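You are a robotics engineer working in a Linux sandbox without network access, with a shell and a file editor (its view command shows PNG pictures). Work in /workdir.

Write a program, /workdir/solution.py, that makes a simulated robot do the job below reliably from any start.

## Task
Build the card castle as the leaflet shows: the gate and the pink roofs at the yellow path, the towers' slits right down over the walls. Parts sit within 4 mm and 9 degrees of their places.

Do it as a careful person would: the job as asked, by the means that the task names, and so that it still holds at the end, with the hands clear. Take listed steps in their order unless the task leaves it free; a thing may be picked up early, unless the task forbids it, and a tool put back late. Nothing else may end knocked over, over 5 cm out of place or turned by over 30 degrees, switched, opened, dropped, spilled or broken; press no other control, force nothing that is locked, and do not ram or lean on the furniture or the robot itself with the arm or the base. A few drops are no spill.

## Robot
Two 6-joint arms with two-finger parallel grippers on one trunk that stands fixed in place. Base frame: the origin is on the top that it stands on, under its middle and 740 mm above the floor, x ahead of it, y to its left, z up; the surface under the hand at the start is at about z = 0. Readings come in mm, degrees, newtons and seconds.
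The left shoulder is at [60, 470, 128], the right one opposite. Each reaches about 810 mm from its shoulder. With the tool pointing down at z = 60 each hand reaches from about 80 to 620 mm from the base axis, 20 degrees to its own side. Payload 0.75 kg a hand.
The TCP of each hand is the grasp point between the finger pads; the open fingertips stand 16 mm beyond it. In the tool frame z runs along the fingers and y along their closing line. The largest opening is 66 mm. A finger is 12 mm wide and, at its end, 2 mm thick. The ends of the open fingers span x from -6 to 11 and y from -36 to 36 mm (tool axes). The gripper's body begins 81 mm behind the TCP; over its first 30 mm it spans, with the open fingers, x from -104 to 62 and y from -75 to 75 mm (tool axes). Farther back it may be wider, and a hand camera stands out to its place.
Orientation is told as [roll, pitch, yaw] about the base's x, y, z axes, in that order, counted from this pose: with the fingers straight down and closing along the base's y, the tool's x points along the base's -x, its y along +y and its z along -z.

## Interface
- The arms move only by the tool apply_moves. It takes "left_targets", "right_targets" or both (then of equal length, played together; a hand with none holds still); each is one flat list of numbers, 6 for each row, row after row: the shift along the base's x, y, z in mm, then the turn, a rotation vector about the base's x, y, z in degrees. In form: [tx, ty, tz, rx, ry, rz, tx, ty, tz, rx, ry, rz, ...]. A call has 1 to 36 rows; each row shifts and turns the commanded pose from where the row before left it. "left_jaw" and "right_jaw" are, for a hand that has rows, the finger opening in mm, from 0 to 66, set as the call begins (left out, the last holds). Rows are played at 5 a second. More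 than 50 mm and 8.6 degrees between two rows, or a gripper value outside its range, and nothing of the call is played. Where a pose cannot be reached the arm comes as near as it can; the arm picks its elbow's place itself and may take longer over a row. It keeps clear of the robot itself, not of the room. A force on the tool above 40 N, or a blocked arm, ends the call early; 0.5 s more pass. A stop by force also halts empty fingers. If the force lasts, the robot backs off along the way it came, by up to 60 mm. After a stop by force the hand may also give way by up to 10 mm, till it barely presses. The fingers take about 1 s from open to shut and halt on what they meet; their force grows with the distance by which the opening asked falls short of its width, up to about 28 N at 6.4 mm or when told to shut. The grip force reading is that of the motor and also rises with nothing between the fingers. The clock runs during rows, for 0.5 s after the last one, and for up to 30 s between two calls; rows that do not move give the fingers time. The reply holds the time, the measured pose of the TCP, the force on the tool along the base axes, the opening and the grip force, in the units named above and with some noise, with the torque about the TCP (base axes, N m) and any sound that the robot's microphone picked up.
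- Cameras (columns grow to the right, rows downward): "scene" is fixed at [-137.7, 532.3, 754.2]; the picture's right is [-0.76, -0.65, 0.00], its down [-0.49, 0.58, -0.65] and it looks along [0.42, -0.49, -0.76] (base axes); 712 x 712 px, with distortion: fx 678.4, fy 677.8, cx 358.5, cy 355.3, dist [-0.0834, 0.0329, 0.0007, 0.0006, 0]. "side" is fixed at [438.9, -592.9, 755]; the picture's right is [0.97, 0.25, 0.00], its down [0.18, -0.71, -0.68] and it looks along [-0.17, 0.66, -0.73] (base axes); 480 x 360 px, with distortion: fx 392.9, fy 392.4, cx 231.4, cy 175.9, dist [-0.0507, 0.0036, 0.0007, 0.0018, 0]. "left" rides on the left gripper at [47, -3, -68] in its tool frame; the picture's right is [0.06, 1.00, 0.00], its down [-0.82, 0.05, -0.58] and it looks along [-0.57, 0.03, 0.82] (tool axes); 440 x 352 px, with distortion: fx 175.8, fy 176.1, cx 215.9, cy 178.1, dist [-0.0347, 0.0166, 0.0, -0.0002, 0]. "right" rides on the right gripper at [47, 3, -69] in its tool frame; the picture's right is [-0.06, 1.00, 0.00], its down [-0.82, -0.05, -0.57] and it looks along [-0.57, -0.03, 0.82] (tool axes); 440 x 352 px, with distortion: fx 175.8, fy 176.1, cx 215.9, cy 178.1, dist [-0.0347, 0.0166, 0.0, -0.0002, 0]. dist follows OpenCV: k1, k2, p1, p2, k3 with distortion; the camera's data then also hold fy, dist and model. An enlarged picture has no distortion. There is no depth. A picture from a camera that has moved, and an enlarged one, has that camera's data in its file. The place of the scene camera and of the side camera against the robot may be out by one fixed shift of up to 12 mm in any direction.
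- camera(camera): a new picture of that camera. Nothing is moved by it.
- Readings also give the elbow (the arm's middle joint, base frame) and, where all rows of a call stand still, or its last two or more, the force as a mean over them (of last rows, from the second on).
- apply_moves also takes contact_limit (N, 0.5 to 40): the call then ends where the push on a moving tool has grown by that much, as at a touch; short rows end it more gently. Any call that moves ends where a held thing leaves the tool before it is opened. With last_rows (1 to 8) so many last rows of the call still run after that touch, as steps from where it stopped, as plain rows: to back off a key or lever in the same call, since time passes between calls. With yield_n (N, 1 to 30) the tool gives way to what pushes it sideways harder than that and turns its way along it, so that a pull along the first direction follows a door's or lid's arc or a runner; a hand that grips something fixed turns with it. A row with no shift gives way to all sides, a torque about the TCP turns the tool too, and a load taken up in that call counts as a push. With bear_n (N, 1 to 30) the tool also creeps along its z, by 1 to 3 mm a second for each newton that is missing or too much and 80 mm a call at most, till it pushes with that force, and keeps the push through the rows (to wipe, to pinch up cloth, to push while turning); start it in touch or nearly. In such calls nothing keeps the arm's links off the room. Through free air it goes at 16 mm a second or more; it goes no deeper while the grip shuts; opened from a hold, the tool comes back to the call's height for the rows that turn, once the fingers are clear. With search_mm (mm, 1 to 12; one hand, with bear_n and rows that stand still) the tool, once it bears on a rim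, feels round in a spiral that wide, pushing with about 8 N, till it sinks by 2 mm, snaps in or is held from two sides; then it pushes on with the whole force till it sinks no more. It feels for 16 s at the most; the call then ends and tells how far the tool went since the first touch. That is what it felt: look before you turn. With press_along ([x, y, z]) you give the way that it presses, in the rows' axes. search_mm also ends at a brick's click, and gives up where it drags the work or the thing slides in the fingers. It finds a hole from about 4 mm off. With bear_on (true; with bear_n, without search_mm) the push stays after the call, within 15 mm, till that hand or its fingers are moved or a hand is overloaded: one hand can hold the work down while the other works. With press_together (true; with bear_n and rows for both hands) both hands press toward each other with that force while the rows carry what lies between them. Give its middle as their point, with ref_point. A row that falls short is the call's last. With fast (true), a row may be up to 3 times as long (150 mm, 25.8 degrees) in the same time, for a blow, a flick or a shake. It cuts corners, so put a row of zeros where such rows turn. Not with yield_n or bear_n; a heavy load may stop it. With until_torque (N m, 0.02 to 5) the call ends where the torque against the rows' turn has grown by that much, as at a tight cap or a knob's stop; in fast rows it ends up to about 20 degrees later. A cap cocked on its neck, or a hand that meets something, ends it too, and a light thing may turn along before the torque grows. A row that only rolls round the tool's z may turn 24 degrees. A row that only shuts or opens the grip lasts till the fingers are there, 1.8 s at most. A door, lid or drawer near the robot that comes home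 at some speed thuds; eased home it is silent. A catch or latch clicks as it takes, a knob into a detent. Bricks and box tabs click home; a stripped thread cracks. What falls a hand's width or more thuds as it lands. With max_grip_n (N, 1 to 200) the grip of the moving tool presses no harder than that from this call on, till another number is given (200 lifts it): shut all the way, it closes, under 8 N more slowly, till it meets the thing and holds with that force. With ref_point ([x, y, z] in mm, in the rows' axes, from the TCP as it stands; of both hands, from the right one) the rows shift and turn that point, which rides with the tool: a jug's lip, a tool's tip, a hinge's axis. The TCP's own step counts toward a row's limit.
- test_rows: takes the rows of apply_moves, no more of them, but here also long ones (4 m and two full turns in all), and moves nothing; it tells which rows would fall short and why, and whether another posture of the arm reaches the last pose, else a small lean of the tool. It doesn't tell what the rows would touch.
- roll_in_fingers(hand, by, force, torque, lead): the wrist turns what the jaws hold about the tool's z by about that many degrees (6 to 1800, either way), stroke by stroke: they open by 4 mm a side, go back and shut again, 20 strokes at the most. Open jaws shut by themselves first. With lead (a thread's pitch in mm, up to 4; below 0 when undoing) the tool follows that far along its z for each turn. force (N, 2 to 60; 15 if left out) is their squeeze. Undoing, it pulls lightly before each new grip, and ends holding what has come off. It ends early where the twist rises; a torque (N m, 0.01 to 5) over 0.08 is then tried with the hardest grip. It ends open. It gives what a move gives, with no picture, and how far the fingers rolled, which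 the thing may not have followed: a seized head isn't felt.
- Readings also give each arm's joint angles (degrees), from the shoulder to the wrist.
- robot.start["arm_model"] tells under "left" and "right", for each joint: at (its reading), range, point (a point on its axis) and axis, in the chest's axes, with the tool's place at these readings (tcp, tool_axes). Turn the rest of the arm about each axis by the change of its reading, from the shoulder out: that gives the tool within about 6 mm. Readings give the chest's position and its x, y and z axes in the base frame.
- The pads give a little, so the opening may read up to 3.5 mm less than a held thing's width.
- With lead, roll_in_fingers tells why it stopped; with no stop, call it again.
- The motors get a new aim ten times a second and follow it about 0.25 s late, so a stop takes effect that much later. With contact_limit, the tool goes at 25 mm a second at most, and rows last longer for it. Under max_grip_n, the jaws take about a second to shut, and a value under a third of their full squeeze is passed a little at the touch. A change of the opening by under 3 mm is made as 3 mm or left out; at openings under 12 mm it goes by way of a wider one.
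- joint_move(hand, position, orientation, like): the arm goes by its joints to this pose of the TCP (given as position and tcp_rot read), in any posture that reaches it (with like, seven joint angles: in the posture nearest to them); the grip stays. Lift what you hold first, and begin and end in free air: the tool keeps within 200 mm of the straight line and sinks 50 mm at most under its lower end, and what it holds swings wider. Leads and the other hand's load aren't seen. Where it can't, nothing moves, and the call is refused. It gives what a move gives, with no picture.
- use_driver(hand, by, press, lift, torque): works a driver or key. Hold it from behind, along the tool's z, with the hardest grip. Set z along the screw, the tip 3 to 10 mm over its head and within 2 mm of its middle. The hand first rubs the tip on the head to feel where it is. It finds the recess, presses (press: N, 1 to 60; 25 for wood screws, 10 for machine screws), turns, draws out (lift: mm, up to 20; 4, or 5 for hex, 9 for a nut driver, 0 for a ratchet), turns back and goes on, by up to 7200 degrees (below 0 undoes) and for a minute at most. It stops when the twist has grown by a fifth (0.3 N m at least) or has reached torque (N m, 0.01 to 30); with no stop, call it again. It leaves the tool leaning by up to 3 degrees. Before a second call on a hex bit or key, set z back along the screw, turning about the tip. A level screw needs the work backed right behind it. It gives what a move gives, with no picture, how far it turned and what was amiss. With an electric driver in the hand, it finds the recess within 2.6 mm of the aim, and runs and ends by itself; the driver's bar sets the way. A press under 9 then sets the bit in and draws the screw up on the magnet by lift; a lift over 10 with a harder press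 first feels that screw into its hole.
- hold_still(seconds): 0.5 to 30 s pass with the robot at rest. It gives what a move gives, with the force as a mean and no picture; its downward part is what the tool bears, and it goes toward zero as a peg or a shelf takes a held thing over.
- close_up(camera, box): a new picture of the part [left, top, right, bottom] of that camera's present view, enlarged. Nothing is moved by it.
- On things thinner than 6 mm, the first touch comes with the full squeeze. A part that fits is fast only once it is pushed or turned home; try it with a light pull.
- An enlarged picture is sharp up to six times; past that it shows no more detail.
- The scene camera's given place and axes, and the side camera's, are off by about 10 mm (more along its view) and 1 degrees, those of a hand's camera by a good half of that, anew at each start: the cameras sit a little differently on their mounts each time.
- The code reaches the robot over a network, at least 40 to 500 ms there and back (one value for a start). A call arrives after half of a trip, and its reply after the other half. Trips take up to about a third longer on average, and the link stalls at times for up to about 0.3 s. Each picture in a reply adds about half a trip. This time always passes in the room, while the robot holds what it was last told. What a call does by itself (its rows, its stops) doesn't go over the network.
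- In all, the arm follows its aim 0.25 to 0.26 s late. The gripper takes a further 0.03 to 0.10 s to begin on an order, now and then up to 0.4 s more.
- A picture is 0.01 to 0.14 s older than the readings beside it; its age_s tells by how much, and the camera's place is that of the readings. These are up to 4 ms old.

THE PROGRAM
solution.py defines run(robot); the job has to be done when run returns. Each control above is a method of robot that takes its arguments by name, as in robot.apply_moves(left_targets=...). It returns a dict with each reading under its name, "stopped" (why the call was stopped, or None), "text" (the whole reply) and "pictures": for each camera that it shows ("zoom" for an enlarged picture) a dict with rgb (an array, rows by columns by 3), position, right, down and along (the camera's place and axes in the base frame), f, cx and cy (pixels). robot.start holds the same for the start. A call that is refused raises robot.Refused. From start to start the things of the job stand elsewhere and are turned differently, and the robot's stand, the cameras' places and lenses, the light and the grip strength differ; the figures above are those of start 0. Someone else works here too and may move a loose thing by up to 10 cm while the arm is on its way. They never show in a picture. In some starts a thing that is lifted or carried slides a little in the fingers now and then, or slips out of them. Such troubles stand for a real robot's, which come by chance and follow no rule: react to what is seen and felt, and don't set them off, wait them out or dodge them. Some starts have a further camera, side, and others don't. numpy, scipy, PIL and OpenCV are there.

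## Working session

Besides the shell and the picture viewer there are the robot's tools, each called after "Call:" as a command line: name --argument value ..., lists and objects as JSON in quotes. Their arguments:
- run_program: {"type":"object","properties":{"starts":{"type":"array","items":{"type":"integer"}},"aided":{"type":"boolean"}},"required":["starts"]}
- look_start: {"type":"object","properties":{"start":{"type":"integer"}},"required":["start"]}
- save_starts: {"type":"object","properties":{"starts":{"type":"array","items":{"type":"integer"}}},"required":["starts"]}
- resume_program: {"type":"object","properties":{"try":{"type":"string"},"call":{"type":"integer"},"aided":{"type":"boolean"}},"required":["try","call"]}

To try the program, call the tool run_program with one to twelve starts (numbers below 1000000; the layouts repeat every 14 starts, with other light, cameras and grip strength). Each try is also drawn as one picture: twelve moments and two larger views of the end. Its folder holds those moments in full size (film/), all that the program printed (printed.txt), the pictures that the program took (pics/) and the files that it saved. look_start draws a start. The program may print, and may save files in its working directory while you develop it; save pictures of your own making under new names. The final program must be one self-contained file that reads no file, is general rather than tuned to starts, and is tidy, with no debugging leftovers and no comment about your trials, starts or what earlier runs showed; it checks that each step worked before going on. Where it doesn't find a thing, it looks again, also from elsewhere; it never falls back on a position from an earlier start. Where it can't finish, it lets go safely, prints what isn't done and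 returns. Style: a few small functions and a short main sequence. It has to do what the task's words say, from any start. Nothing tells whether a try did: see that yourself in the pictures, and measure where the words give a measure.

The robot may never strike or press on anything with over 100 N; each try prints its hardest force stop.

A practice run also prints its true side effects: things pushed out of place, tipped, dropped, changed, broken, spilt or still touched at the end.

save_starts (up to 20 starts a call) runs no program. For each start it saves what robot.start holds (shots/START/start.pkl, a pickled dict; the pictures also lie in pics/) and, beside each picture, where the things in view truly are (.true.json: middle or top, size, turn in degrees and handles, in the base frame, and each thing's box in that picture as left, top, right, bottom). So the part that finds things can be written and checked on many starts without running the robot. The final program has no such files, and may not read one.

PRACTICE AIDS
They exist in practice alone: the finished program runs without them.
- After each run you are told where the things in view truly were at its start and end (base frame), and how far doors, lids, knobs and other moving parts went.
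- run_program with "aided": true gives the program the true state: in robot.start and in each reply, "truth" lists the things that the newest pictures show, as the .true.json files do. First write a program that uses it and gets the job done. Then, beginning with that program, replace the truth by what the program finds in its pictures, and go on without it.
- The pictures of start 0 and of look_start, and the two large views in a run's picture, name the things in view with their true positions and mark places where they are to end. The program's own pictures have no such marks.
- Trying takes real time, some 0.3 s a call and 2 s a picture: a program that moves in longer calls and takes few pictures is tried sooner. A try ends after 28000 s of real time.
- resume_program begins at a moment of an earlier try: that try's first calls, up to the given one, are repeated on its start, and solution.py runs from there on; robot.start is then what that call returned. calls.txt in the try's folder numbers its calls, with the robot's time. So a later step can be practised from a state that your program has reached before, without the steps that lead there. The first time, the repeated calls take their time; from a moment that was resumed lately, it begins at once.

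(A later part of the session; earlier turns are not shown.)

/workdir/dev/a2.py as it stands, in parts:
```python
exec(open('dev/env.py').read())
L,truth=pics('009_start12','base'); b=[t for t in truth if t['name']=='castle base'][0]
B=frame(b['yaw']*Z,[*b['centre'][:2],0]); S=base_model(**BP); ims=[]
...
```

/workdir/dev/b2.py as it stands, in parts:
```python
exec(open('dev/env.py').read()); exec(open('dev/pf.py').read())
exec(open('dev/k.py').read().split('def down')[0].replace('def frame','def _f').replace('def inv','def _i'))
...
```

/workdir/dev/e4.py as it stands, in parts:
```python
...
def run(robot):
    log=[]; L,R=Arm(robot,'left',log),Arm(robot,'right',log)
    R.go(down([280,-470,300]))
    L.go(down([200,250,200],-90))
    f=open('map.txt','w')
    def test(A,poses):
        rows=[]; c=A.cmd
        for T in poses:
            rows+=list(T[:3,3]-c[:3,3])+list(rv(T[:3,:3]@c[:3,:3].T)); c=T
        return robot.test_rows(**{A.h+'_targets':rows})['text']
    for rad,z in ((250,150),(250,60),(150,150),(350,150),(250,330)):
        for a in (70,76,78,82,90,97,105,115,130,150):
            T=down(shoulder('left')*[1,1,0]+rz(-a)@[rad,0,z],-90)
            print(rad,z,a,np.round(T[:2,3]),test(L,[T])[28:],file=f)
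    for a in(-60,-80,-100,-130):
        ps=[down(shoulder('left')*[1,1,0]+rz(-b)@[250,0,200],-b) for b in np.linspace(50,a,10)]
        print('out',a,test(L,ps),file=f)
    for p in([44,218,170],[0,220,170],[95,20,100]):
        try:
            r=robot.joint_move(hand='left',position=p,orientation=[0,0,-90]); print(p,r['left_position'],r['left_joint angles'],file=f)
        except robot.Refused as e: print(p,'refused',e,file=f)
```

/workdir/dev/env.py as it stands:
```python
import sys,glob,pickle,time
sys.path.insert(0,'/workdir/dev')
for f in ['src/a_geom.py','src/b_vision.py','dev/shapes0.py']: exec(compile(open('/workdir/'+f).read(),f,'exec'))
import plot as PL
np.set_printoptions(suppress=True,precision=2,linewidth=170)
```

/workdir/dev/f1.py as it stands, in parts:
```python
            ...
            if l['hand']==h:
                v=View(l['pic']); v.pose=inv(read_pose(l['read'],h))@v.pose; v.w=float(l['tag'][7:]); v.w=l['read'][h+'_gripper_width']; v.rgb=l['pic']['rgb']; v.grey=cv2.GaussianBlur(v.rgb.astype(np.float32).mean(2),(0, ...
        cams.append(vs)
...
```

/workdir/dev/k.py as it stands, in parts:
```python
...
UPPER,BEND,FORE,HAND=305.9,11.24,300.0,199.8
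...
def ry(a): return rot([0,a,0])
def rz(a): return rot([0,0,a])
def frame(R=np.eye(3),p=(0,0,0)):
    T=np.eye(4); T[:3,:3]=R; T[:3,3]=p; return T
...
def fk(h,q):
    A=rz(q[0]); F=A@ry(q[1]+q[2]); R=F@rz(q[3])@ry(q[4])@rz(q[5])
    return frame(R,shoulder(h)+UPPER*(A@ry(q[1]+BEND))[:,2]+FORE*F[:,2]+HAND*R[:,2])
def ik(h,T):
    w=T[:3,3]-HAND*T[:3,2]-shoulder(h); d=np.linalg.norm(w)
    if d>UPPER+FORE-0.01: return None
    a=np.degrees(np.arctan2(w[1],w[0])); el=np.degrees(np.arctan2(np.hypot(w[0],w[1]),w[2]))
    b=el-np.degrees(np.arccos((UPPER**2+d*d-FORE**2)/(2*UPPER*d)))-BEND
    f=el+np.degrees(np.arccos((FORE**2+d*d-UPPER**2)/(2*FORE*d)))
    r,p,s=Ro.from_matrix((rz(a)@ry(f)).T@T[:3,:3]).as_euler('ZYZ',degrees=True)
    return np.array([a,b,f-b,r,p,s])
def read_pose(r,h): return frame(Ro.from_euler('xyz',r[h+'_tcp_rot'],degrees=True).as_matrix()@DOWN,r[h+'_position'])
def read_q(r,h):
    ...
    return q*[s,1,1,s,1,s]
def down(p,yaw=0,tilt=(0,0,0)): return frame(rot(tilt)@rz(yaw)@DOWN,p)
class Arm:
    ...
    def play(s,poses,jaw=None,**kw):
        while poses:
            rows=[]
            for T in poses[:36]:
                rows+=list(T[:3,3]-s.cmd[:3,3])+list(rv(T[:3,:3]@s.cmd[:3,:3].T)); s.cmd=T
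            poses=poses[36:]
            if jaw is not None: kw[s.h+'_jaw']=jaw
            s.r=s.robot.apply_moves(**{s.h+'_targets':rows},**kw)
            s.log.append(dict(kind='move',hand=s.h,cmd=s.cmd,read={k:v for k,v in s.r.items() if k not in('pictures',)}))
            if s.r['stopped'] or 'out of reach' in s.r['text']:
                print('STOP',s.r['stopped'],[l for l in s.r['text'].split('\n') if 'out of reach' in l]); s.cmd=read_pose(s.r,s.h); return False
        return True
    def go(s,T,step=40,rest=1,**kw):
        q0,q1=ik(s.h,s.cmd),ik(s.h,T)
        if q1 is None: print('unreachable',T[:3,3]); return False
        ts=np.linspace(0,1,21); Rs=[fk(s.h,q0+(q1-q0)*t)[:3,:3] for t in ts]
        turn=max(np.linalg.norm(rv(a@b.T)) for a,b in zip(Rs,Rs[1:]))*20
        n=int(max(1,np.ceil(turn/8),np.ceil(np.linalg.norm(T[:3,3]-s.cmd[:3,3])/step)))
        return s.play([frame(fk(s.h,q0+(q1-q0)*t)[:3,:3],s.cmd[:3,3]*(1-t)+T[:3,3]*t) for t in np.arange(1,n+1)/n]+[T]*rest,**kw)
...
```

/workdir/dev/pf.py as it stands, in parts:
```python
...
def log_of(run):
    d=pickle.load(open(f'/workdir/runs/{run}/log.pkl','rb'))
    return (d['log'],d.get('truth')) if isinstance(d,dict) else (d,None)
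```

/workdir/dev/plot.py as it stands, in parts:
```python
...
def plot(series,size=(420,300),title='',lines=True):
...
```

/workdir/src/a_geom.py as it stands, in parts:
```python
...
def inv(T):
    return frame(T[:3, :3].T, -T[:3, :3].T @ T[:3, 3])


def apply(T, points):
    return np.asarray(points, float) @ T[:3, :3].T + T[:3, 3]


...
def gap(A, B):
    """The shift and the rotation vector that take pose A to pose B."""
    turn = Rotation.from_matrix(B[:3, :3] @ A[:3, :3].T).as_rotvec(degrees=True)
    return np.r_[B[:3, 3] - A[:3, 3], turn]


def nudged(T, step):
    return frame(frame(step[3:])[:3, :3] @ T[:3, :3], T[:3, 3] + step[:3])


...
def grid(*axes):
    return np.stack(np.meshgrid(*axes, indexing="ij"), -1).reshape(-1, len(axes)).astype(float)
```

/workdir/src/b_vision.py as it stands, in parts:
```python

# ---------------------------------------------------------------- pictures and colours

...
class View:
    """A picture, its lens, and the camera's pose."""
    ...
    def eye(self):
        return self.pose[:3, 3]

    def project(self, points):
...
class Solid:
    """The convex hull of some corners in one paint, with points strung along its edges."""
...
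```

View /tmp/a.png

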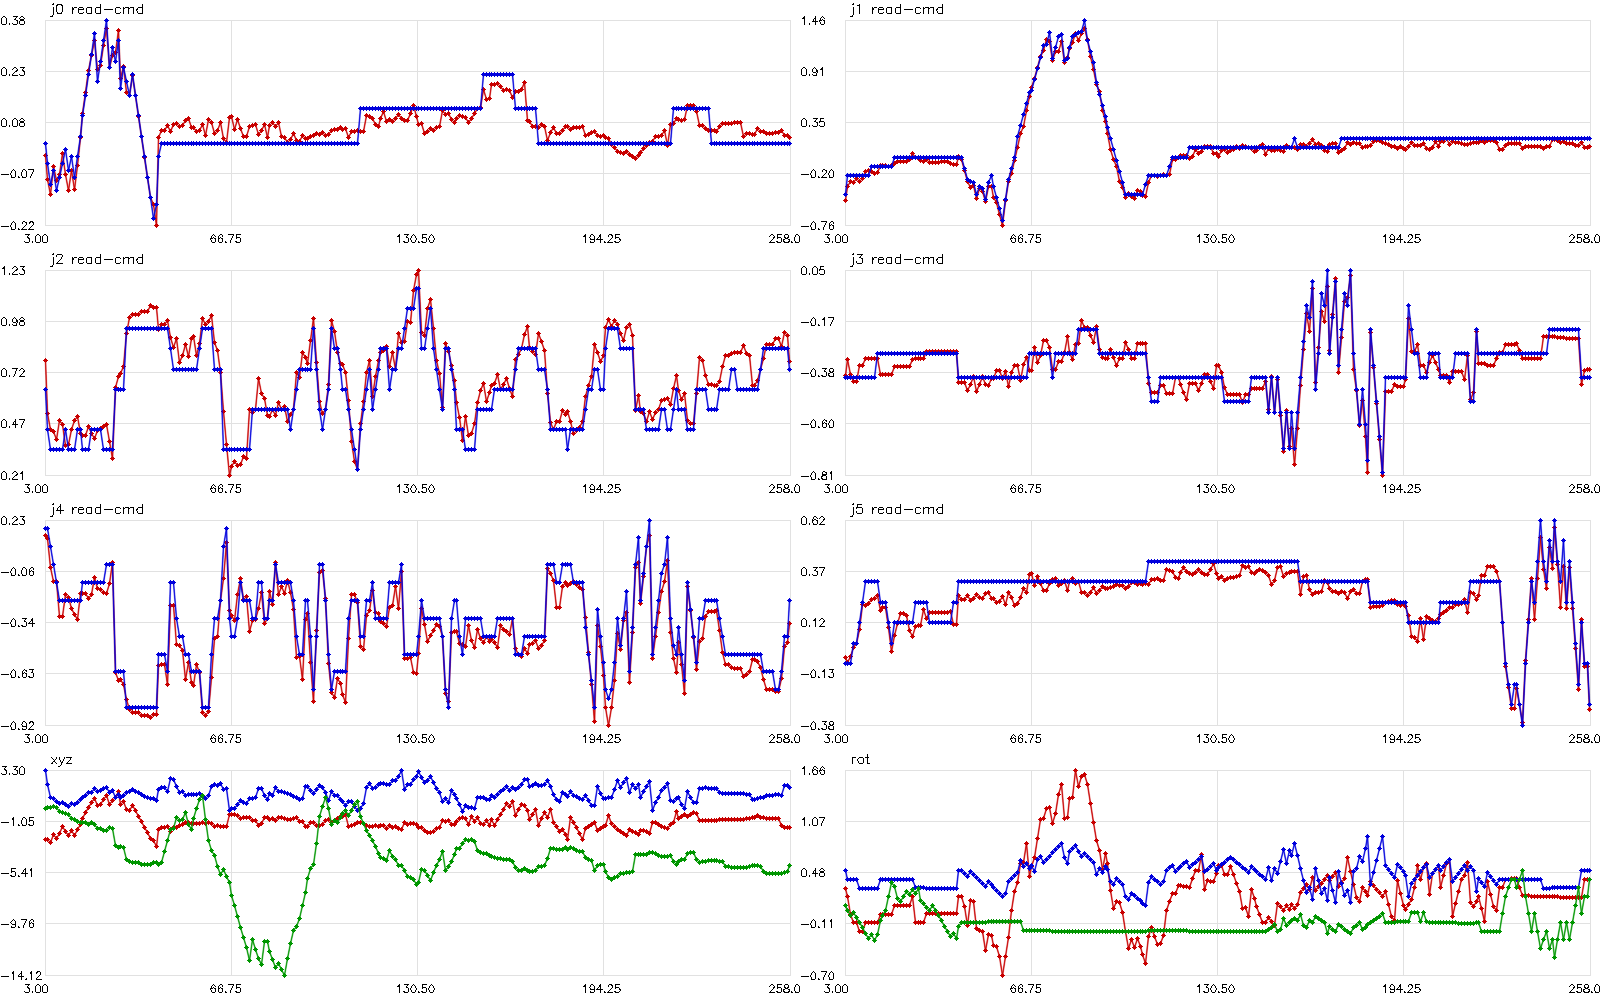

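```bash
cd /workdir && cat > dev/e6.py <<'E'
def run(robot):
    log=[]; L,R=Arm(robot,'left',log),Arm(robot,'right',log)
    R.go(down([280,-470,300])); L.go(down([260,200,250],-90)); T=down([230,20,110],-90); L.go(T)
    def mv(tag,ds,**kw):
        ps=[]; c=L.cmd
        for d in ds: c=frame(c[:3,:3],c[:3,3]+d); ps.append(c)
        L.play(ps,**kw); log[-1]['tag']=tag
    o=np.zeros(3)
    for k in range(12): mv('zero',[o])
    for k in range(16): mv('tiny',[[.01*(-1)**k,0,0]])
    for k in range(30): mv('x',[[.3,0,0]])
    for k in range(30): mv('y',[[0,.3,0]])
    for k in range(40): mv('z',[[0,0,-.5]])
    for n in(1,4,12):
        for k in range(8): mv('up',[[0,0,25]]); mv('dn%d'%n,[[0,0,-25/n]]*n); mv('re%d'%n,[o])
    for k in range(8): mv('up',[[0,0,25]]); mv('dnc',[[0,0,-25/4]]*4,contact_limit=20); mv('rec',[o])
    pickle.dump(log,open('log.pkl','wb'))
E
cat dev/k.py dev/e6.py > solution.py
```

```text
(no output)
```

Call:
run_program --starts '[3]'

```text
start 3: the program ran to its end; ended at 232 s after 227 calls; force stops 0; side effects: none; picture: runs/010_start3/film.png
truly, at the start (base frame, mm): castle base middle [201.0, -26.0, 10.0], turned -92.0 degrees; gate wall middle [44.0, 218.0, 38.0], turned -93.0 degrees; slit tower middle [201.0, 281.0, 54.0], turned -106.0 degrees; pink tower roof middle [36.0, -179.0, 39.0], turned -73.0 degrees; castle wall middle [89.0, 216.0, 38.0], turned -93.0 degrees; slit tower middle [209.0, 144.0, 54.0], turned 170.0 degrees; pink tower roof middle [142.0, -301.0, 39.0], turned 83.0 degrees; castle wall middle [134.0, 214.0, 38.0], turned -93.0 degrees; slit tower middle [248.0, -195.0, 54.0], turned 52.0 degrees; blue tower roof middle [26.0, -288.0, 39.0], turned -60.0 degrees; castle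 wall middle [-1.0, 220.0, 38.0], turned -93.0 degrees; slit tower middle [273.0, -325.0, 54.0], turned 22.0 degrees; blue tower roof middle [152.0, -215.0, 39.0], turned 83.0 degrees; tower board middle [147.0, -258.0, 3.0], turned -97.0 degrees; coin chute middle [330.0, -695.0, 46.0], turned -180.0 degrees; castle leaflet middle [443.0, -65.0, 133.0], turned -90.0 degrees
truly, at the end (base frame, mm): castle base middle [201.0, -26.0, 10.0], turned -92.0 degrees; gate wall middle [44.0, 218.0, 38.0], turned -93.0 degrees; slit tower middle [201.0, 281.0, 54.0], turned -106.0 degrees; pink tower roof middle [36.0, -179.0, 39.0], turned -73.0 degrees; castle wall middle [89.0, 216.0, 38.0], turned -93.0 degrees; slit tower middle [209.0, 144.0, 54.0], turned 170.0 degrees; pink tower roof middle [142.0, -301.0, 39.0], turned 83.0 degrees; castle wall middle [134.0, 214.0, 38.0], turned -93.0 degrees; slit tower middle [248.0, -195.0, 54.0], turned 52.0 degrees; blue tower roof middle [26.0, -288.0, 39.0], turned -60.0 degrees; castle wall middle [-1.0, 220.0, 38.0], turned -93.0 degrees; slit tower middle [273.0, -325.0, 54.0], turned 22.0 degrees; blue tower roof middle [152.0, -215.0, 39.0], turned 83.0 degrees; castle leaflet middle [443.0, -65.0, 133.0], turned -90.0 degrees; wall board middle [114.0, 215.0, 10.0], turned -93.0 degrees; tower board middle [147.0, -258.0, 3.0], turned -97.0 degrees
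```

```bash
cd /workdir && python3 - <<'E'
exec(open('dev/env.py').read()); exec(open('dev/pf.py').read())
exec(open('dev/k.py').read().split('def down')[0].replace('def frame','def _f').replace('def inv','def _i'))
L,_=log_of('010_start3'); L=[l for l in L if 'tag' in l]
qc=np.array([ik(l['hand'],l['cmd']) for l in L]); qr=np.array([ik(l['hand'],read_pose(l['read'],l['hand'])) for l in L])
g=np.array([gap(l['cmd'],read_pose(l['read'],l['hand'])) for l in L])
n=np.arange(len(L)); s=slice(0,128)
PL.grid([PL.plot([(n[s],qc[s,j]),(n[s],qr[s,j])],(800,250),f'j{j}') for j in range(6)]+[PL.plot([(n[s],g[s,j]) for j in range(3)],(800,250),'xyz')]+[PL.plot([(n[s],g[s,j]) for j in range(3,6)],(800,250),'rot')],2,'/tmp/a.png')
for t in('up','dn1','re1','dn4','re4','dn12','re12','dnc','rec'):
    k=[i for i,l in enumerate(L) if l['tag']==t][1:]; print(t,g[k].mean(0),g[k].std(0),(qr-qc)[k].mean(0),(qr-qc)[k].std(0))
E
```

```text
up [ -1.67   2.61 -12.9    1.29   0.87  -0.09] [0.77 1.07 1.86 0.16 0.08 0.02] [ 0.06  1.03  0.87 -0.32 -0.37  0.22] [0.08 0.13 0.38 0.03 0.27 0.09]
dn1 [ 0.44  0.26  0.8  -0.06  0.29 -0.01] [0.64 1.52 1.65 0.15 0.08 0.03] [ 0.18 -0.02 -0.13 -0.3   0.2   0.27] [0.02 0.18 0.51 0.03 0.23 0.04]
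re1 [ 0.43  0.26  0.16 -0.09  0.3  -0.  ] [0.63 1.57 1.51 0.16 0.08 0.  ] [ 0.19  0.   -0.03 -0.32  0.07  0.28] [0.02 0.18 0.51 0.04 0.2  0.03]
dn4 [-0.94  0.51  1.84 -0.16  0.26 -0.01] [0.34 0.81 1.04 0.09 0.05 0.04] [ 0.04 -0.29  0.12 -0.31  0.13  0.14] [0.07 0.03 0.24 0.03 0.16 0.09]
re4 [-0.99  0.57  1.51 -0.16  0.27 -0.01] [0.33 0.83 1.01 0.09 0.05 0.04] [ 0.05 -0.29  0.17 -0.32  0.07  0.15] [0.06 0.04 0.24 0.03 0.16 0.08]
dn12 [-0.83  0.06  2.13 -0.23  0.23 -0.07] [0.16 0.46 0.72 0.07 0.05 0.05] [ 0.04 -0.27  0.02 -0.31  0.12  0.19] [0.02 0.06 0.11 0.03 0.15 0.05]
re12 [-0.87  0.11  1.86 -0.21  0.26 -0.06] [0.15 0.45 0.75 0.08 0.05 0.05] [ 0.04 -0.25  0.05 -0.33  0.1   0.19] [0.02 0.06 0.08 0.02 0.15 0.04]
dnc [-1.14  0.1   2.14 -0.07  0.27 -0.01] [0.35 0.64 0.71 0.13 0.05 0.04] [-0.01 -0.19 -0.11 -0.29  0.34  0.08] [0.02 0.08 0.14 0.02 0.11 0.05]
rec [-1.13  0.19  1.83 -0.06  0.27 -0.01] [0.35 0.67 0.69 0.1  0.05 0.04] [-0.   -0.18 -0.06 -0.28  0.29  0.09] [0.02 0.09 0.16 0.02 0.08 0.04]
```

View /tmp/a.png

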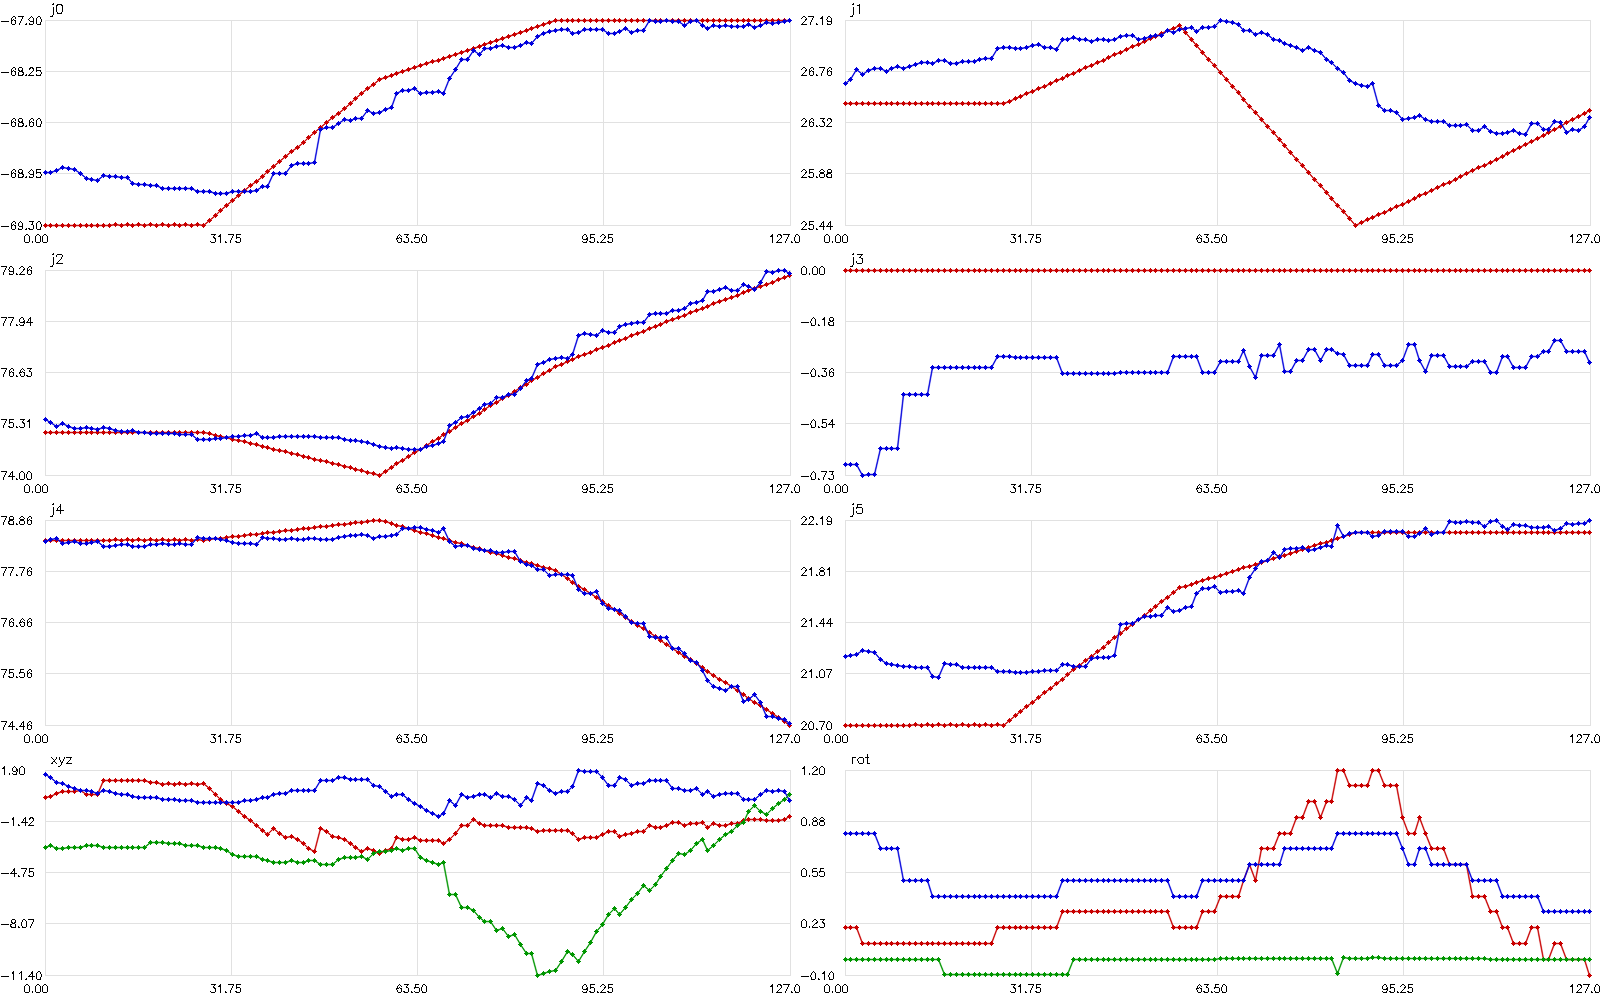

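```bash
cd /workdir && cat > dev/l1.py <<'E'
exec(open('dev/env.py').read()); exec(open('dev/pf.py').read())
exec(open('dev/k.py').read().split('def down')[0].replace('def frame','def _f').replace('def inv','def _i'))
def torques(q):
    A=rz(q[0]); F=A@ry(q[1]+q[2]); G=F@rz(q[3]); R=G@ry(q[4])@rz(q[5])
    e=UPPER*(A@ry(q[1]+BEND))[:,2]; w=e+FORE*F[:,2]; hand=w+100*R[:,2]-15*R[:,0]
    ms=[(e*.65,.8),(e+(w-e)*.55,.75),(hand,.85)]
    tq=lambda ms,at,ax: sum(np.cross(p-at,[0,0,-m*9.81e-3])@ax for p,m in ms)
    return np.array([0,tq(ms,0,A[:,1]),tq(ms[1:],e,A[:,1]),tq(ms[2:],w,F[:,2]),tq(ms[2:],w,G[:,1]),tq(ms[2:],w,R[:,2])])
rows=[]
for k,run in enumerate(['009_start1','009_start2','009_start10','009_start12','004_start3']):
    L,_=log_of(run)
    for h in('left','right'):
        M=[l for l in L if l['kind']=='move' and l['hand']==h]
        for a,b in zip(M,M[1:]):
            qa,qb,qr=ik(h,a['cmd']),ik(h,b['cmd']),ik(h,read_pose(b['read'],h))
            if qa is None or qb is None or qr is None or b['read']['stopped'] or qb[2]<30: continue
            # direction at the end of the path
            p=a['cmd'][:3,3]*.03+b['cmd'][:3,3]*.97; qe=ik(h,frame(fk(h,qa*.03+qb*.97)[:3,:3],p))
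            if qe is None: continue
            rows.append((2*k+(h=='right'),qb,(qb-qe)/.03,qb-qr,torques(qb)))
ims=[]
for j in range(6):
    ser=[]
    for d in(1,-1):
        r=[x for x in rows if d*x[2][j]>3 and abs(x[3][j])<3]; t=np.array([x[4][j] if j else x[0] for x in r]); y=np.array([x[3][j] for x in r]); ser.append((t,y))
        A=np.c_[np.ones(len(t)),t*(j>0)]; c=np.linalg.lstsq(A,y,rcond=None)[0]; print(j,d,len(t),c.round(3),(y-A@c).std().round(2),[round(np.mean([e for e,x in zip(y-A@c,r) if x[0]==k] or [0]),2).item() for k in range(10)])
    ims.append(PL.plot(ser,(520,330),f'j{j}',False))
PL.grid(ims,3,'/tmp/a.png')
E
python3 dev/l1.py
```

```text
Traceback (most recent call last):
  File "/workdir/dev/l1.py", line 13, in <module>
    M=[l for l in L if l['kind']=='move' and l['hand']==h]
                       ~^^^^^^^^
KeyError: 'kind'
```

View /tmp/a.png

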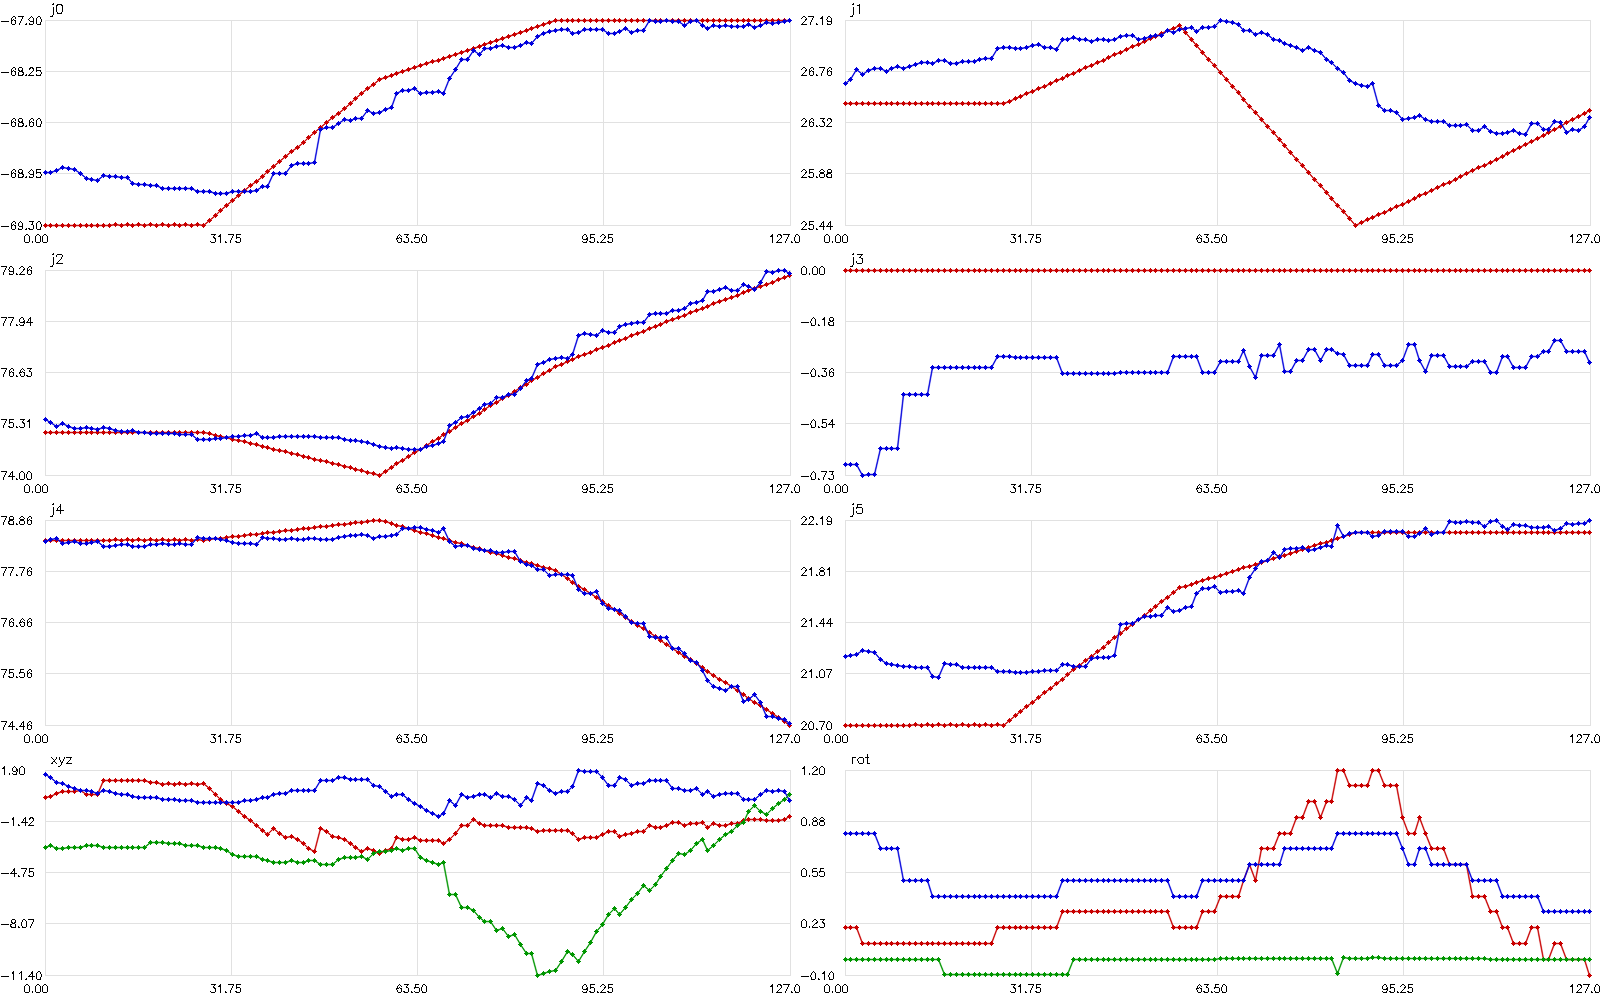

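```bash
cd /workdir && sed -i "s/,'004_start3'\]/,'006_start3']/" dev/l1.py && python3 dev/l1.py
```

```text
0 1 64 [0.33 0.  ] 0.47 [0.0, 0.07, 0.08, 0.06, -0.19, 0.21, -0.13, 0.17, -0.31, 0.13]
0 -1 66 [-0.33  0.  ] 0.56 [-0.02, 0.19, -0.04, 0.28, -0.28, 0.16, 0.0, 0.11, -0.58, 0.0]
1 1 78 [ 0.18 -0.09] 0.61 [-0.44, 0.03, 0.12, -0.05, -0.33, -0.01, 0.08, -0.13, 0.61, 0.53]
1 -1 61 [-0.69 -0.1 ] 0.64 [-0.0, -0.16, -0.05, 0.01, -0.3, 0.04, 0.01, -0.1, 0.79, 0.0]
2 1 55 [ 5.68 -1.31] 0.48 [0.5, -0.26, -0.04, -0.23, 0.12, -0.09, -0.04, -0.04, 0.1, -0.1]
2 -1 74 [14.68 -3.95] 0.71 [0.94, -0.33, 0.06, -0.31, 0.32, -0.0, -0.05, -0.16, -0.03, -0.49]
3 1 47 [ 0.07 -0.23] 0.84 [-1.08, 0.2, -0.05, 0.18, 0.05, 0.11, -0.01, 0.09, 0.55, 0.0]
3 -1 46 [-0.34  0.59] 0.75 [-0.28, 0.09, -0.12, 0.25, -0.06, 0.1, -0.14, 0.27, -0.14, -0.02]
4 1 81 [-0.39  4.42] 0.71 [-0.92, 0.17, -0.02, 0.26, -0.16, 0.0, 0.2, 0.01, 0.19, 0.03]
4 -1 36 [-1.18  1.98] 0.46 [-0.21, 0.21, 0.03, 0.2, -0.09, -0.14, 0.03, 0.0, -0.19, 0.45]
5 1 67 [  0.11 -14.1 ] 0.77 [-1.71, 0.21, 0.1, 0.11, -0.1, -0.01, 0.13, 0.03, 0.46, 0.04]
5 -1 67 [-0.17 -9.47] 0.72 [-0.29, -0.07, 0.08, 0.24, 0.0, 0.08, 0.02, 0.15, -0.2, 0.72]
```

```bash
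cd /workdir && cat > src/c_models.py <<'E'


# ---------------------------------------------------------------- the shapes of the kit and of the fingers

FLOOR, PITCH = 12.0, 65.0  # the base plate's top; how far slots and discs lie from its middle
RAIL_TOP, WALL_SHOULDER, WALL_TOP = 8.2, 55.0, 64.0
TOWER_RADIUS, TOWER_BORE, TOWER_TOP, SLIT_TOP = 22.0, 20.5, 95.0, 56.3
ROOF_RADIUS, ROOF_PLUG, ROOF_TOP = 26.0, 8.2, 65.0


def rings(*levels, count=32):
    """The corners of circles round z, each given as radius and height."""
    turn = np.linspace(0, 2 * np.pi, count, endpoint=False)
    return np.concatenate([np.c_[r * np.cos(turn), r * np.sin(turn), np.full(count, z)] for r, z in levels])


def base_model():
    """The base, with its path toward -y."""
    film = [FLOOR, FLOOR + 0.05]
    path = [(side * x, y, z) for side in (-1, 1) for x, y in ((24, -99.6), (18, -70)) for z in film]
    solids = [Solid("green", grid([-99.6, 99.6], [-99.6, 99.6], [0, FLOOR]), spacing=4),
              Solid("white", grid([-60, 60], [-60, 60], film), spacing=4), Solid("yellow", path, traced=False)]
    disc = rings((19.6, 0), (19.6, 3.7), (17.1, 6.2)) + [PITCH, PITCH, FLOOR]
    rail = [(2.3, 0), (7.05, 0), (7.05, RAIL_TOP), (3.6, RAIL_TOP), (2.3, RAIL_TOP - 1.3)]
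    rails = [[(x, PITCH + side * y, FLOOR + z) for x in (-34, 34) for y, z in rail] for side in (-1, 1)]
    return solids + [Solid("wood", apply(frame(90 * k * Z), shape)) for k in range(4) for shape in (disc, *rails)]


def wall_model():
    """A wall standing along x."""
    thick, steps = [-1.5, 1.5], [-53, -38.5, -27.5, -16.5, -5.5, 5.5, 16.5, 27.5, 38.5, 53]
    solids = [Solid("lilac", grid([-53, 53], thick, [6.3, WALL_SHOULDER]), spacing=2),
              Solid("lilac", grid([-44.6, 44.6], thick, [0, 6.3]), spacing=2)]
    for k, span in enumerate(zip(steps, steps[1:])):
        top = WALL_TOP if k % 2 else WALL_SHOULDER
        solids.append(Solid("rim", grid(span, [-1.52, 1.52], [top - 0.05, top + 0.02]), spacing=2))
        if k % 2:
            solids.append(Solid("lilac", grid(span, thick, [WALL_SHOULDER, top]), spacing=2))
    return solids


def finger_model(opening, grown=0.0):
    """Both fingers in the tool frame, as far back as a hand camera sees them."""
    cuts = [(16 + grown, -1.6, 8.5, -0.08, 1.5), (-24, -15.9, 16.3, 3.9, 19.8), (-60, -24, 24, 4, 34)]
    fingers = []
    for side in (-1, 1):
        corners = [[(x, side * (opening / 2 + y), z) for x in (low - grown, high + grown)
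                    for y in (inner - grown, outer + grown)] for z, low, high, inner, outer in cuts]
        fingers += [Solid("black", corners[0] + corners[1], spacing=1.2),
                    Solid("black", corners[1] + corners[2], traced=False)]
    return fingers


BASE, WALL = base_model(), wall_model()
E
cat > src/d_arm.py <<'E'


# ---------------------------------------------------------------- the arms

UPPER_ARM, BEND, FOREARM, HAND = 305.9, 11.24, 300.0, 199.8
TOOL_DOWN = np.diag([-1.0, 1, -1])
SAG = np.array([0, -0.4, -0.45, 0, 0, 0])  # how far a joint at rest is aimed beyond its reading
PLAY = np.array([0.17, 0.6, 0.3, 0.2, 0.22, 0.2])  # and by how much that varies either way through friction


def spin(axis, degrees):
    """Rotation matrices about y (1) or z (2)."""
    cos, sin = np.cos(np.radians(degrees)), np.sin(np.radians(degrees))
    a, b = (axis + 1) % 3, (axis + 2) % 3
    R = np.zeros(np.shape(degrees) + (3, 3))
    R[..., axis, axis], R[..., a, a], R[..., b, b], R[..., b, a], R[..., a, b] = 1, cos, cos, sin, -sin
    return R


def shoulder(side):
    return np.array([60.0, 470.0 * side, 128.0])


def tool_pose(side, joints):
    """The tool's pose for joint angles (any number of sets)."""
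    q = np.moveaxis(np.asarray(joints, float), -1, 0)
    waist = spin(2, q[0])
    forearm = waist @ spin(1, q[1] + q[2])
    T = np.tile(np.eye(4), q.shape[1:] + (1, 1))
    T[..., :3, :3] = forearm @ spin(2, q[3]) @ spin(1, q[4]) @ spin(2, q[5])
    T[..., :3, 3] = (shoulder(side) + UPPER_ARM * (waist @ spin(1, q[1] + BEND))[..., 2]
                     + FOREARM * forearm[..., 2] + HAND * T[..., :3, 2])
    return T


def joint_angles(side, T):
    """The joint angles for tool poses (any number); out of reach, the arm is stretched toward them."""
    x, y, z = np.moveaxis(T[..., :3, 3] - HAND * T[..., :3, 2] - shoulder(side), -1, 0)
    reach = np.sqrt(x * x + y * y + z * z)
    waist, slope = np.degrees(np.arctan2(y, x)), np.degrees(np.arctan2(np.hypot(x, y), z))
    upper, lower = (np.degrees(np.arccos(np.clip((a * a + reach ** 2 - b * b) / (2 * a * reach), -1, 1)))
                    for a, b in ((UPPER_ARM, FOREARM), (FOREARM, UPPER_ARM)))
    W = np.swapaxes(spin(2, waist) @ spin(1, slope + lower), -1, -2) @ T[..., :3, :3]
    wrist = np.degrees([np.arctan2(W[..., 1, 2], W[..., 0, 2]), np.arccos(np.clip(W[..., 2, 2], -1, 1)),
                        np.arctan2(W[..., 2, 1], -W[..., 2, 0])])
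    return np.stack([waist, slope - upper - BEND, upper + lower + BEND, *wrist], -1)


def pointing(at, turn=0.0, lean=(0, 0, 0)):
    """A tool pose with the fingers down, turned about z and then leant."""
    return frame(frame(lean)[:3, :3] @ spin(2, turn) @ TOOL_DOWN, at)


class Stopped(Exception):
    """A move was cut short."""


class Arm:
    """One arm with its hand camera. Poses are true ones: the readings with the joints' offsets added."""

    def __init__(self, robot, name):
        self.robot, self.name, self.side = robot, name, 1 if name == "left" else -1
        self.offsets, self.cast = np.zeros(6), np.zeros(2)
        self.note(robot.start)
        self.told, self.sag = self.read, SAG
        self.told_mount = self.mount = inv(self.read) @ View(robot.start["pictures"][name]).pose

    def note(self, reply):
        turn = Rotation.from_euler("xyz", reply[self.name + "_tcp_rot"], degrees=True).as_matrix()
        self.read = frame(turn @ TOOL_DOWN, reply[self.name + "_position"])
        self.opening = reply[self.name + "_gripper_width"]
        self.grip = reply[self.name + "_grip_force"]

    @property
    def joints(self):
        return joint_angles(self.side, self.read) + self.offsets

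    @property
    def pose(self):
        return tool_pose(self.side, self.joints)

    def leeway(self, poses):
        """By how many degrees the joints stay within their ranges at these poses."""
        q = joint_angles(self.side, poses) - self.offsets
        q[..., 0] *= self.side
        return np.minimum(q - [-76, -90, 28, -150, 15, -173], [64, 68, 160, 150, 124, 173] - q).min(-1)

    def play(self, aims, jaw=None, **options):
        """Play rows that take the motors' aim through these joint angles."""
        rows = []
        for aim in aims:
            start = joint_angles(self.side, self.told)
            way = tool_pose(self.side, np.linspace(start, aim, 9))
            size = max(np.linalg.norm(gap(a, b).reshape(2, 3), axis=1) @ np.diag([1 / 42, 1 / 7.5]) @ [[1, 0], [0, 1]]
                       @ np.eye(2) @ np.ones(2) * 0 + row_size(a, b) for a, b in zip(way, way[1:]))
            for T in tool_pose(self.side, np.linspace(start, aim, int(8 * size) + 2)[1:]):
                rows.append(gap(self.told, T))
                self.told = T
        if jaw is not None:
            options[self.name + "_jaw"] = float(jaw)
        for first in range(0, len(rows), 36):
            options[self.name + "_targets"] = np.ravel(rows[first:first + 36]).tolist()
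            reply = self.robot.apply_moves(**options)
            self.note(reply)
            if reply["stopped"] or "out of reach" in reply["text"]:
                self.told, self.sag = self.read, SAG
                raise Stopped(reply["stopped"] or "out of reach")
        slack = joint_angles(self.side, self.told) - joint_angles(self.side, self.read)
        self.sag = np.clip(self.sag, slack - PLAY, slack + PLAY)

    def follow(self, path, **options):
        """Move through joint angles, leading each joint by its friction in the way that it goes."""
        path = np.asarray(path)
        steps = np.diff(np.r_[[self.joints], path], axis=0)
        slack = joint_angles(self.side, self.told) + self.offsets - self.joints
        aims = []
        for joints, step in zip(path, steps):
            eager = np.clip(np.abs(step) / (0.25 * PLAY), 0, 1)
            slack = slack + eager * (self.sag + np.sign(step) * PLAY - slack)
            aims.append(joints - self.offsets + slack)
        self.play(aims, **options)

    def glide(self, goal, pace=12.0, **options):
        """Move the tool in a straight line, by pace mm a row."""
        start = self.pose
        step = gap(start, goal)
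        count = int(max(np.linalg.norm(step[:3]), 4 * np.linalg.norm(step[3:])) / pace) + 1
        poses = np.array([nudged(start, step * (k + 1) / count) for k in range(count)])
        self.follow(joint_angles(self.side, poses), **options)

    def set_jaw(self, opening, rows=5, **options):
        self.play([joint_angles(self.side, self.told)] * rows, jaw=opening, **options)

    def look(self, at=None, span=None):
        """A picture of the hand camera; with a point and a span in mm, an enlarged one of that spot."""
        if at is None:
            picture = self.robot.camera(camera=self.name)["pictures"][self.name]
        else:
            whole = View(self.robot.start["pictures"][self.name], self.pose @ self.mount)
            half = whole.size / whole.size[1] * whole.focal * span / 2 / np.linalg.norm(at - whole.eye)
            half = np.clip(half, whole.size / 12, whole.size / 2 - 1)
            middle = np.clip(whole.project(at), half, whole.size - 1 - half)
            box = np.r_[middle - half, middle + half].round().astype(int).tolist()
            picture = self.robot.close_up(camera=self.name, box=box)["pictures"]["zoom"]
        return picture


def row_size(A, B):
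    """The step between two poses as a share of what one row may do."""
    step = gap(A, B)
    return max(np.linalg.norm(step[:3]) / 42, np.linalg.norm(step[3:]) / 7.5)
E
python3 - <<'E'
exec(open('/workdir/dev/env.py').read()); exec(open('dev/pf.py').read())
L,_=log_of('009_start12'); L=[l for l in L if l.get('tag') in('fingers66','survey')]
for l in L[:3]: print({k:v for k,v in l['pic'].items() if k!='rgb'})
L,_=log_of('006_start3'); L=[l for l in L if 'pic' in l]
for l in L[:4]: print({k:v for k,v in l['pic'].items() if k!='rgb'})
E
```

```text
{'position': array([210.1, 447.1, 371.5]), 'right': array([ 1.  ,  0.07, -0.01]), 'down': array([ 0.06, -0.81,  0.59]), 'along': array([ 0.03, -0.58, -0.81]), 'f': 175.8, 'cx': 215.9, 'cy': 178.1, 'fy': 176.1, 'dist': array([-0.03,  0.02,  0.  , -0.  ,  0.  ]), 'model': 'radial', 'age_s': 0.017}
{'position': array([210. , 447.4, 371.1]), 'right': array([ 1.  ,  0.06, -0.01]), 'down': array([ 0.05, -0.81,  0.58]), 'along': array([ 0.03, -0.58, -0.81]), 'f': 345.2, 'cx': 211.6, 'cy': 155.3, 'age_s': 0.027}
{'position': array([206.3, 324.9, 376.4]), 'right': array([1.  , 0.05, 0.  ]), 'down': array([ 0.05, -0.9 ,  0.43]), 'along': array([ 0.02, -0.43, -0.9 ]), 'f': 175.8, 'cx': 215.9, 'cy': 178.1, 'fy': 176.1, 'dist': array([-0.03,  0.02,  0.  , -0.  ,  0.  ]), 'model': 'radial', 'age_s': 0.048}
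{'position': array([142.4, 118.1, 281. ]), 'right': array([ 0.97,  0.23, -0.  ]), 'down': array([ 0.19, -0.8 ,  0.58]), 'along': array([ 0.13, -0.56, -0.82]), 'f': 175.8, 'cx': 215.9, 'cy': 178.1, 'fy': 176.1, 'dist': array([-0.03,  0.02,  0.  , -0.  ,  0.  ]), 'model': 'radial', 'age_s': 0.074}
{'position': array([142.4, 118.1, 280.9]), 'right': array([ 0.97,  0.23, -0.  ]), 'down': array([ 0.19, -0.8 ,  0.58]), 'along': array([ 0.13, -0.56, -0.82]), 'f': 1443.9, 'cx': 389.1, 'cy': 501.4, 'age_s': 0.07}
{'position': array([137.9, 116.5, 135.8]), 'right': array([ 1.  ,  0.04, -0.04]), 'down': array([ 0.06, -0.56,  0.83]), 'along': array([ 0.  , -0.83, -0.56]), 'f': 175.8, 'cx': 215.9, 'cy': 178.1, 'fy': 176.1, 'dist': array([-0.03,  0.02,  0.  , -0.  ,  0.  ]), 'model': 'radial', 'age_s': 0.069}
{'position': array([137.9, 116.5, 135.7]), 'right': array([ 1.  ,  0.04, -0.04]), 'down': array([ 0.06, -0.56,  0.83]), 'along': array([ 0.01, -0.83, -0.56]), 'f': 700.8, 'cx': 222.8, 'cy': 329.7, 'age_s': 0.096}
```

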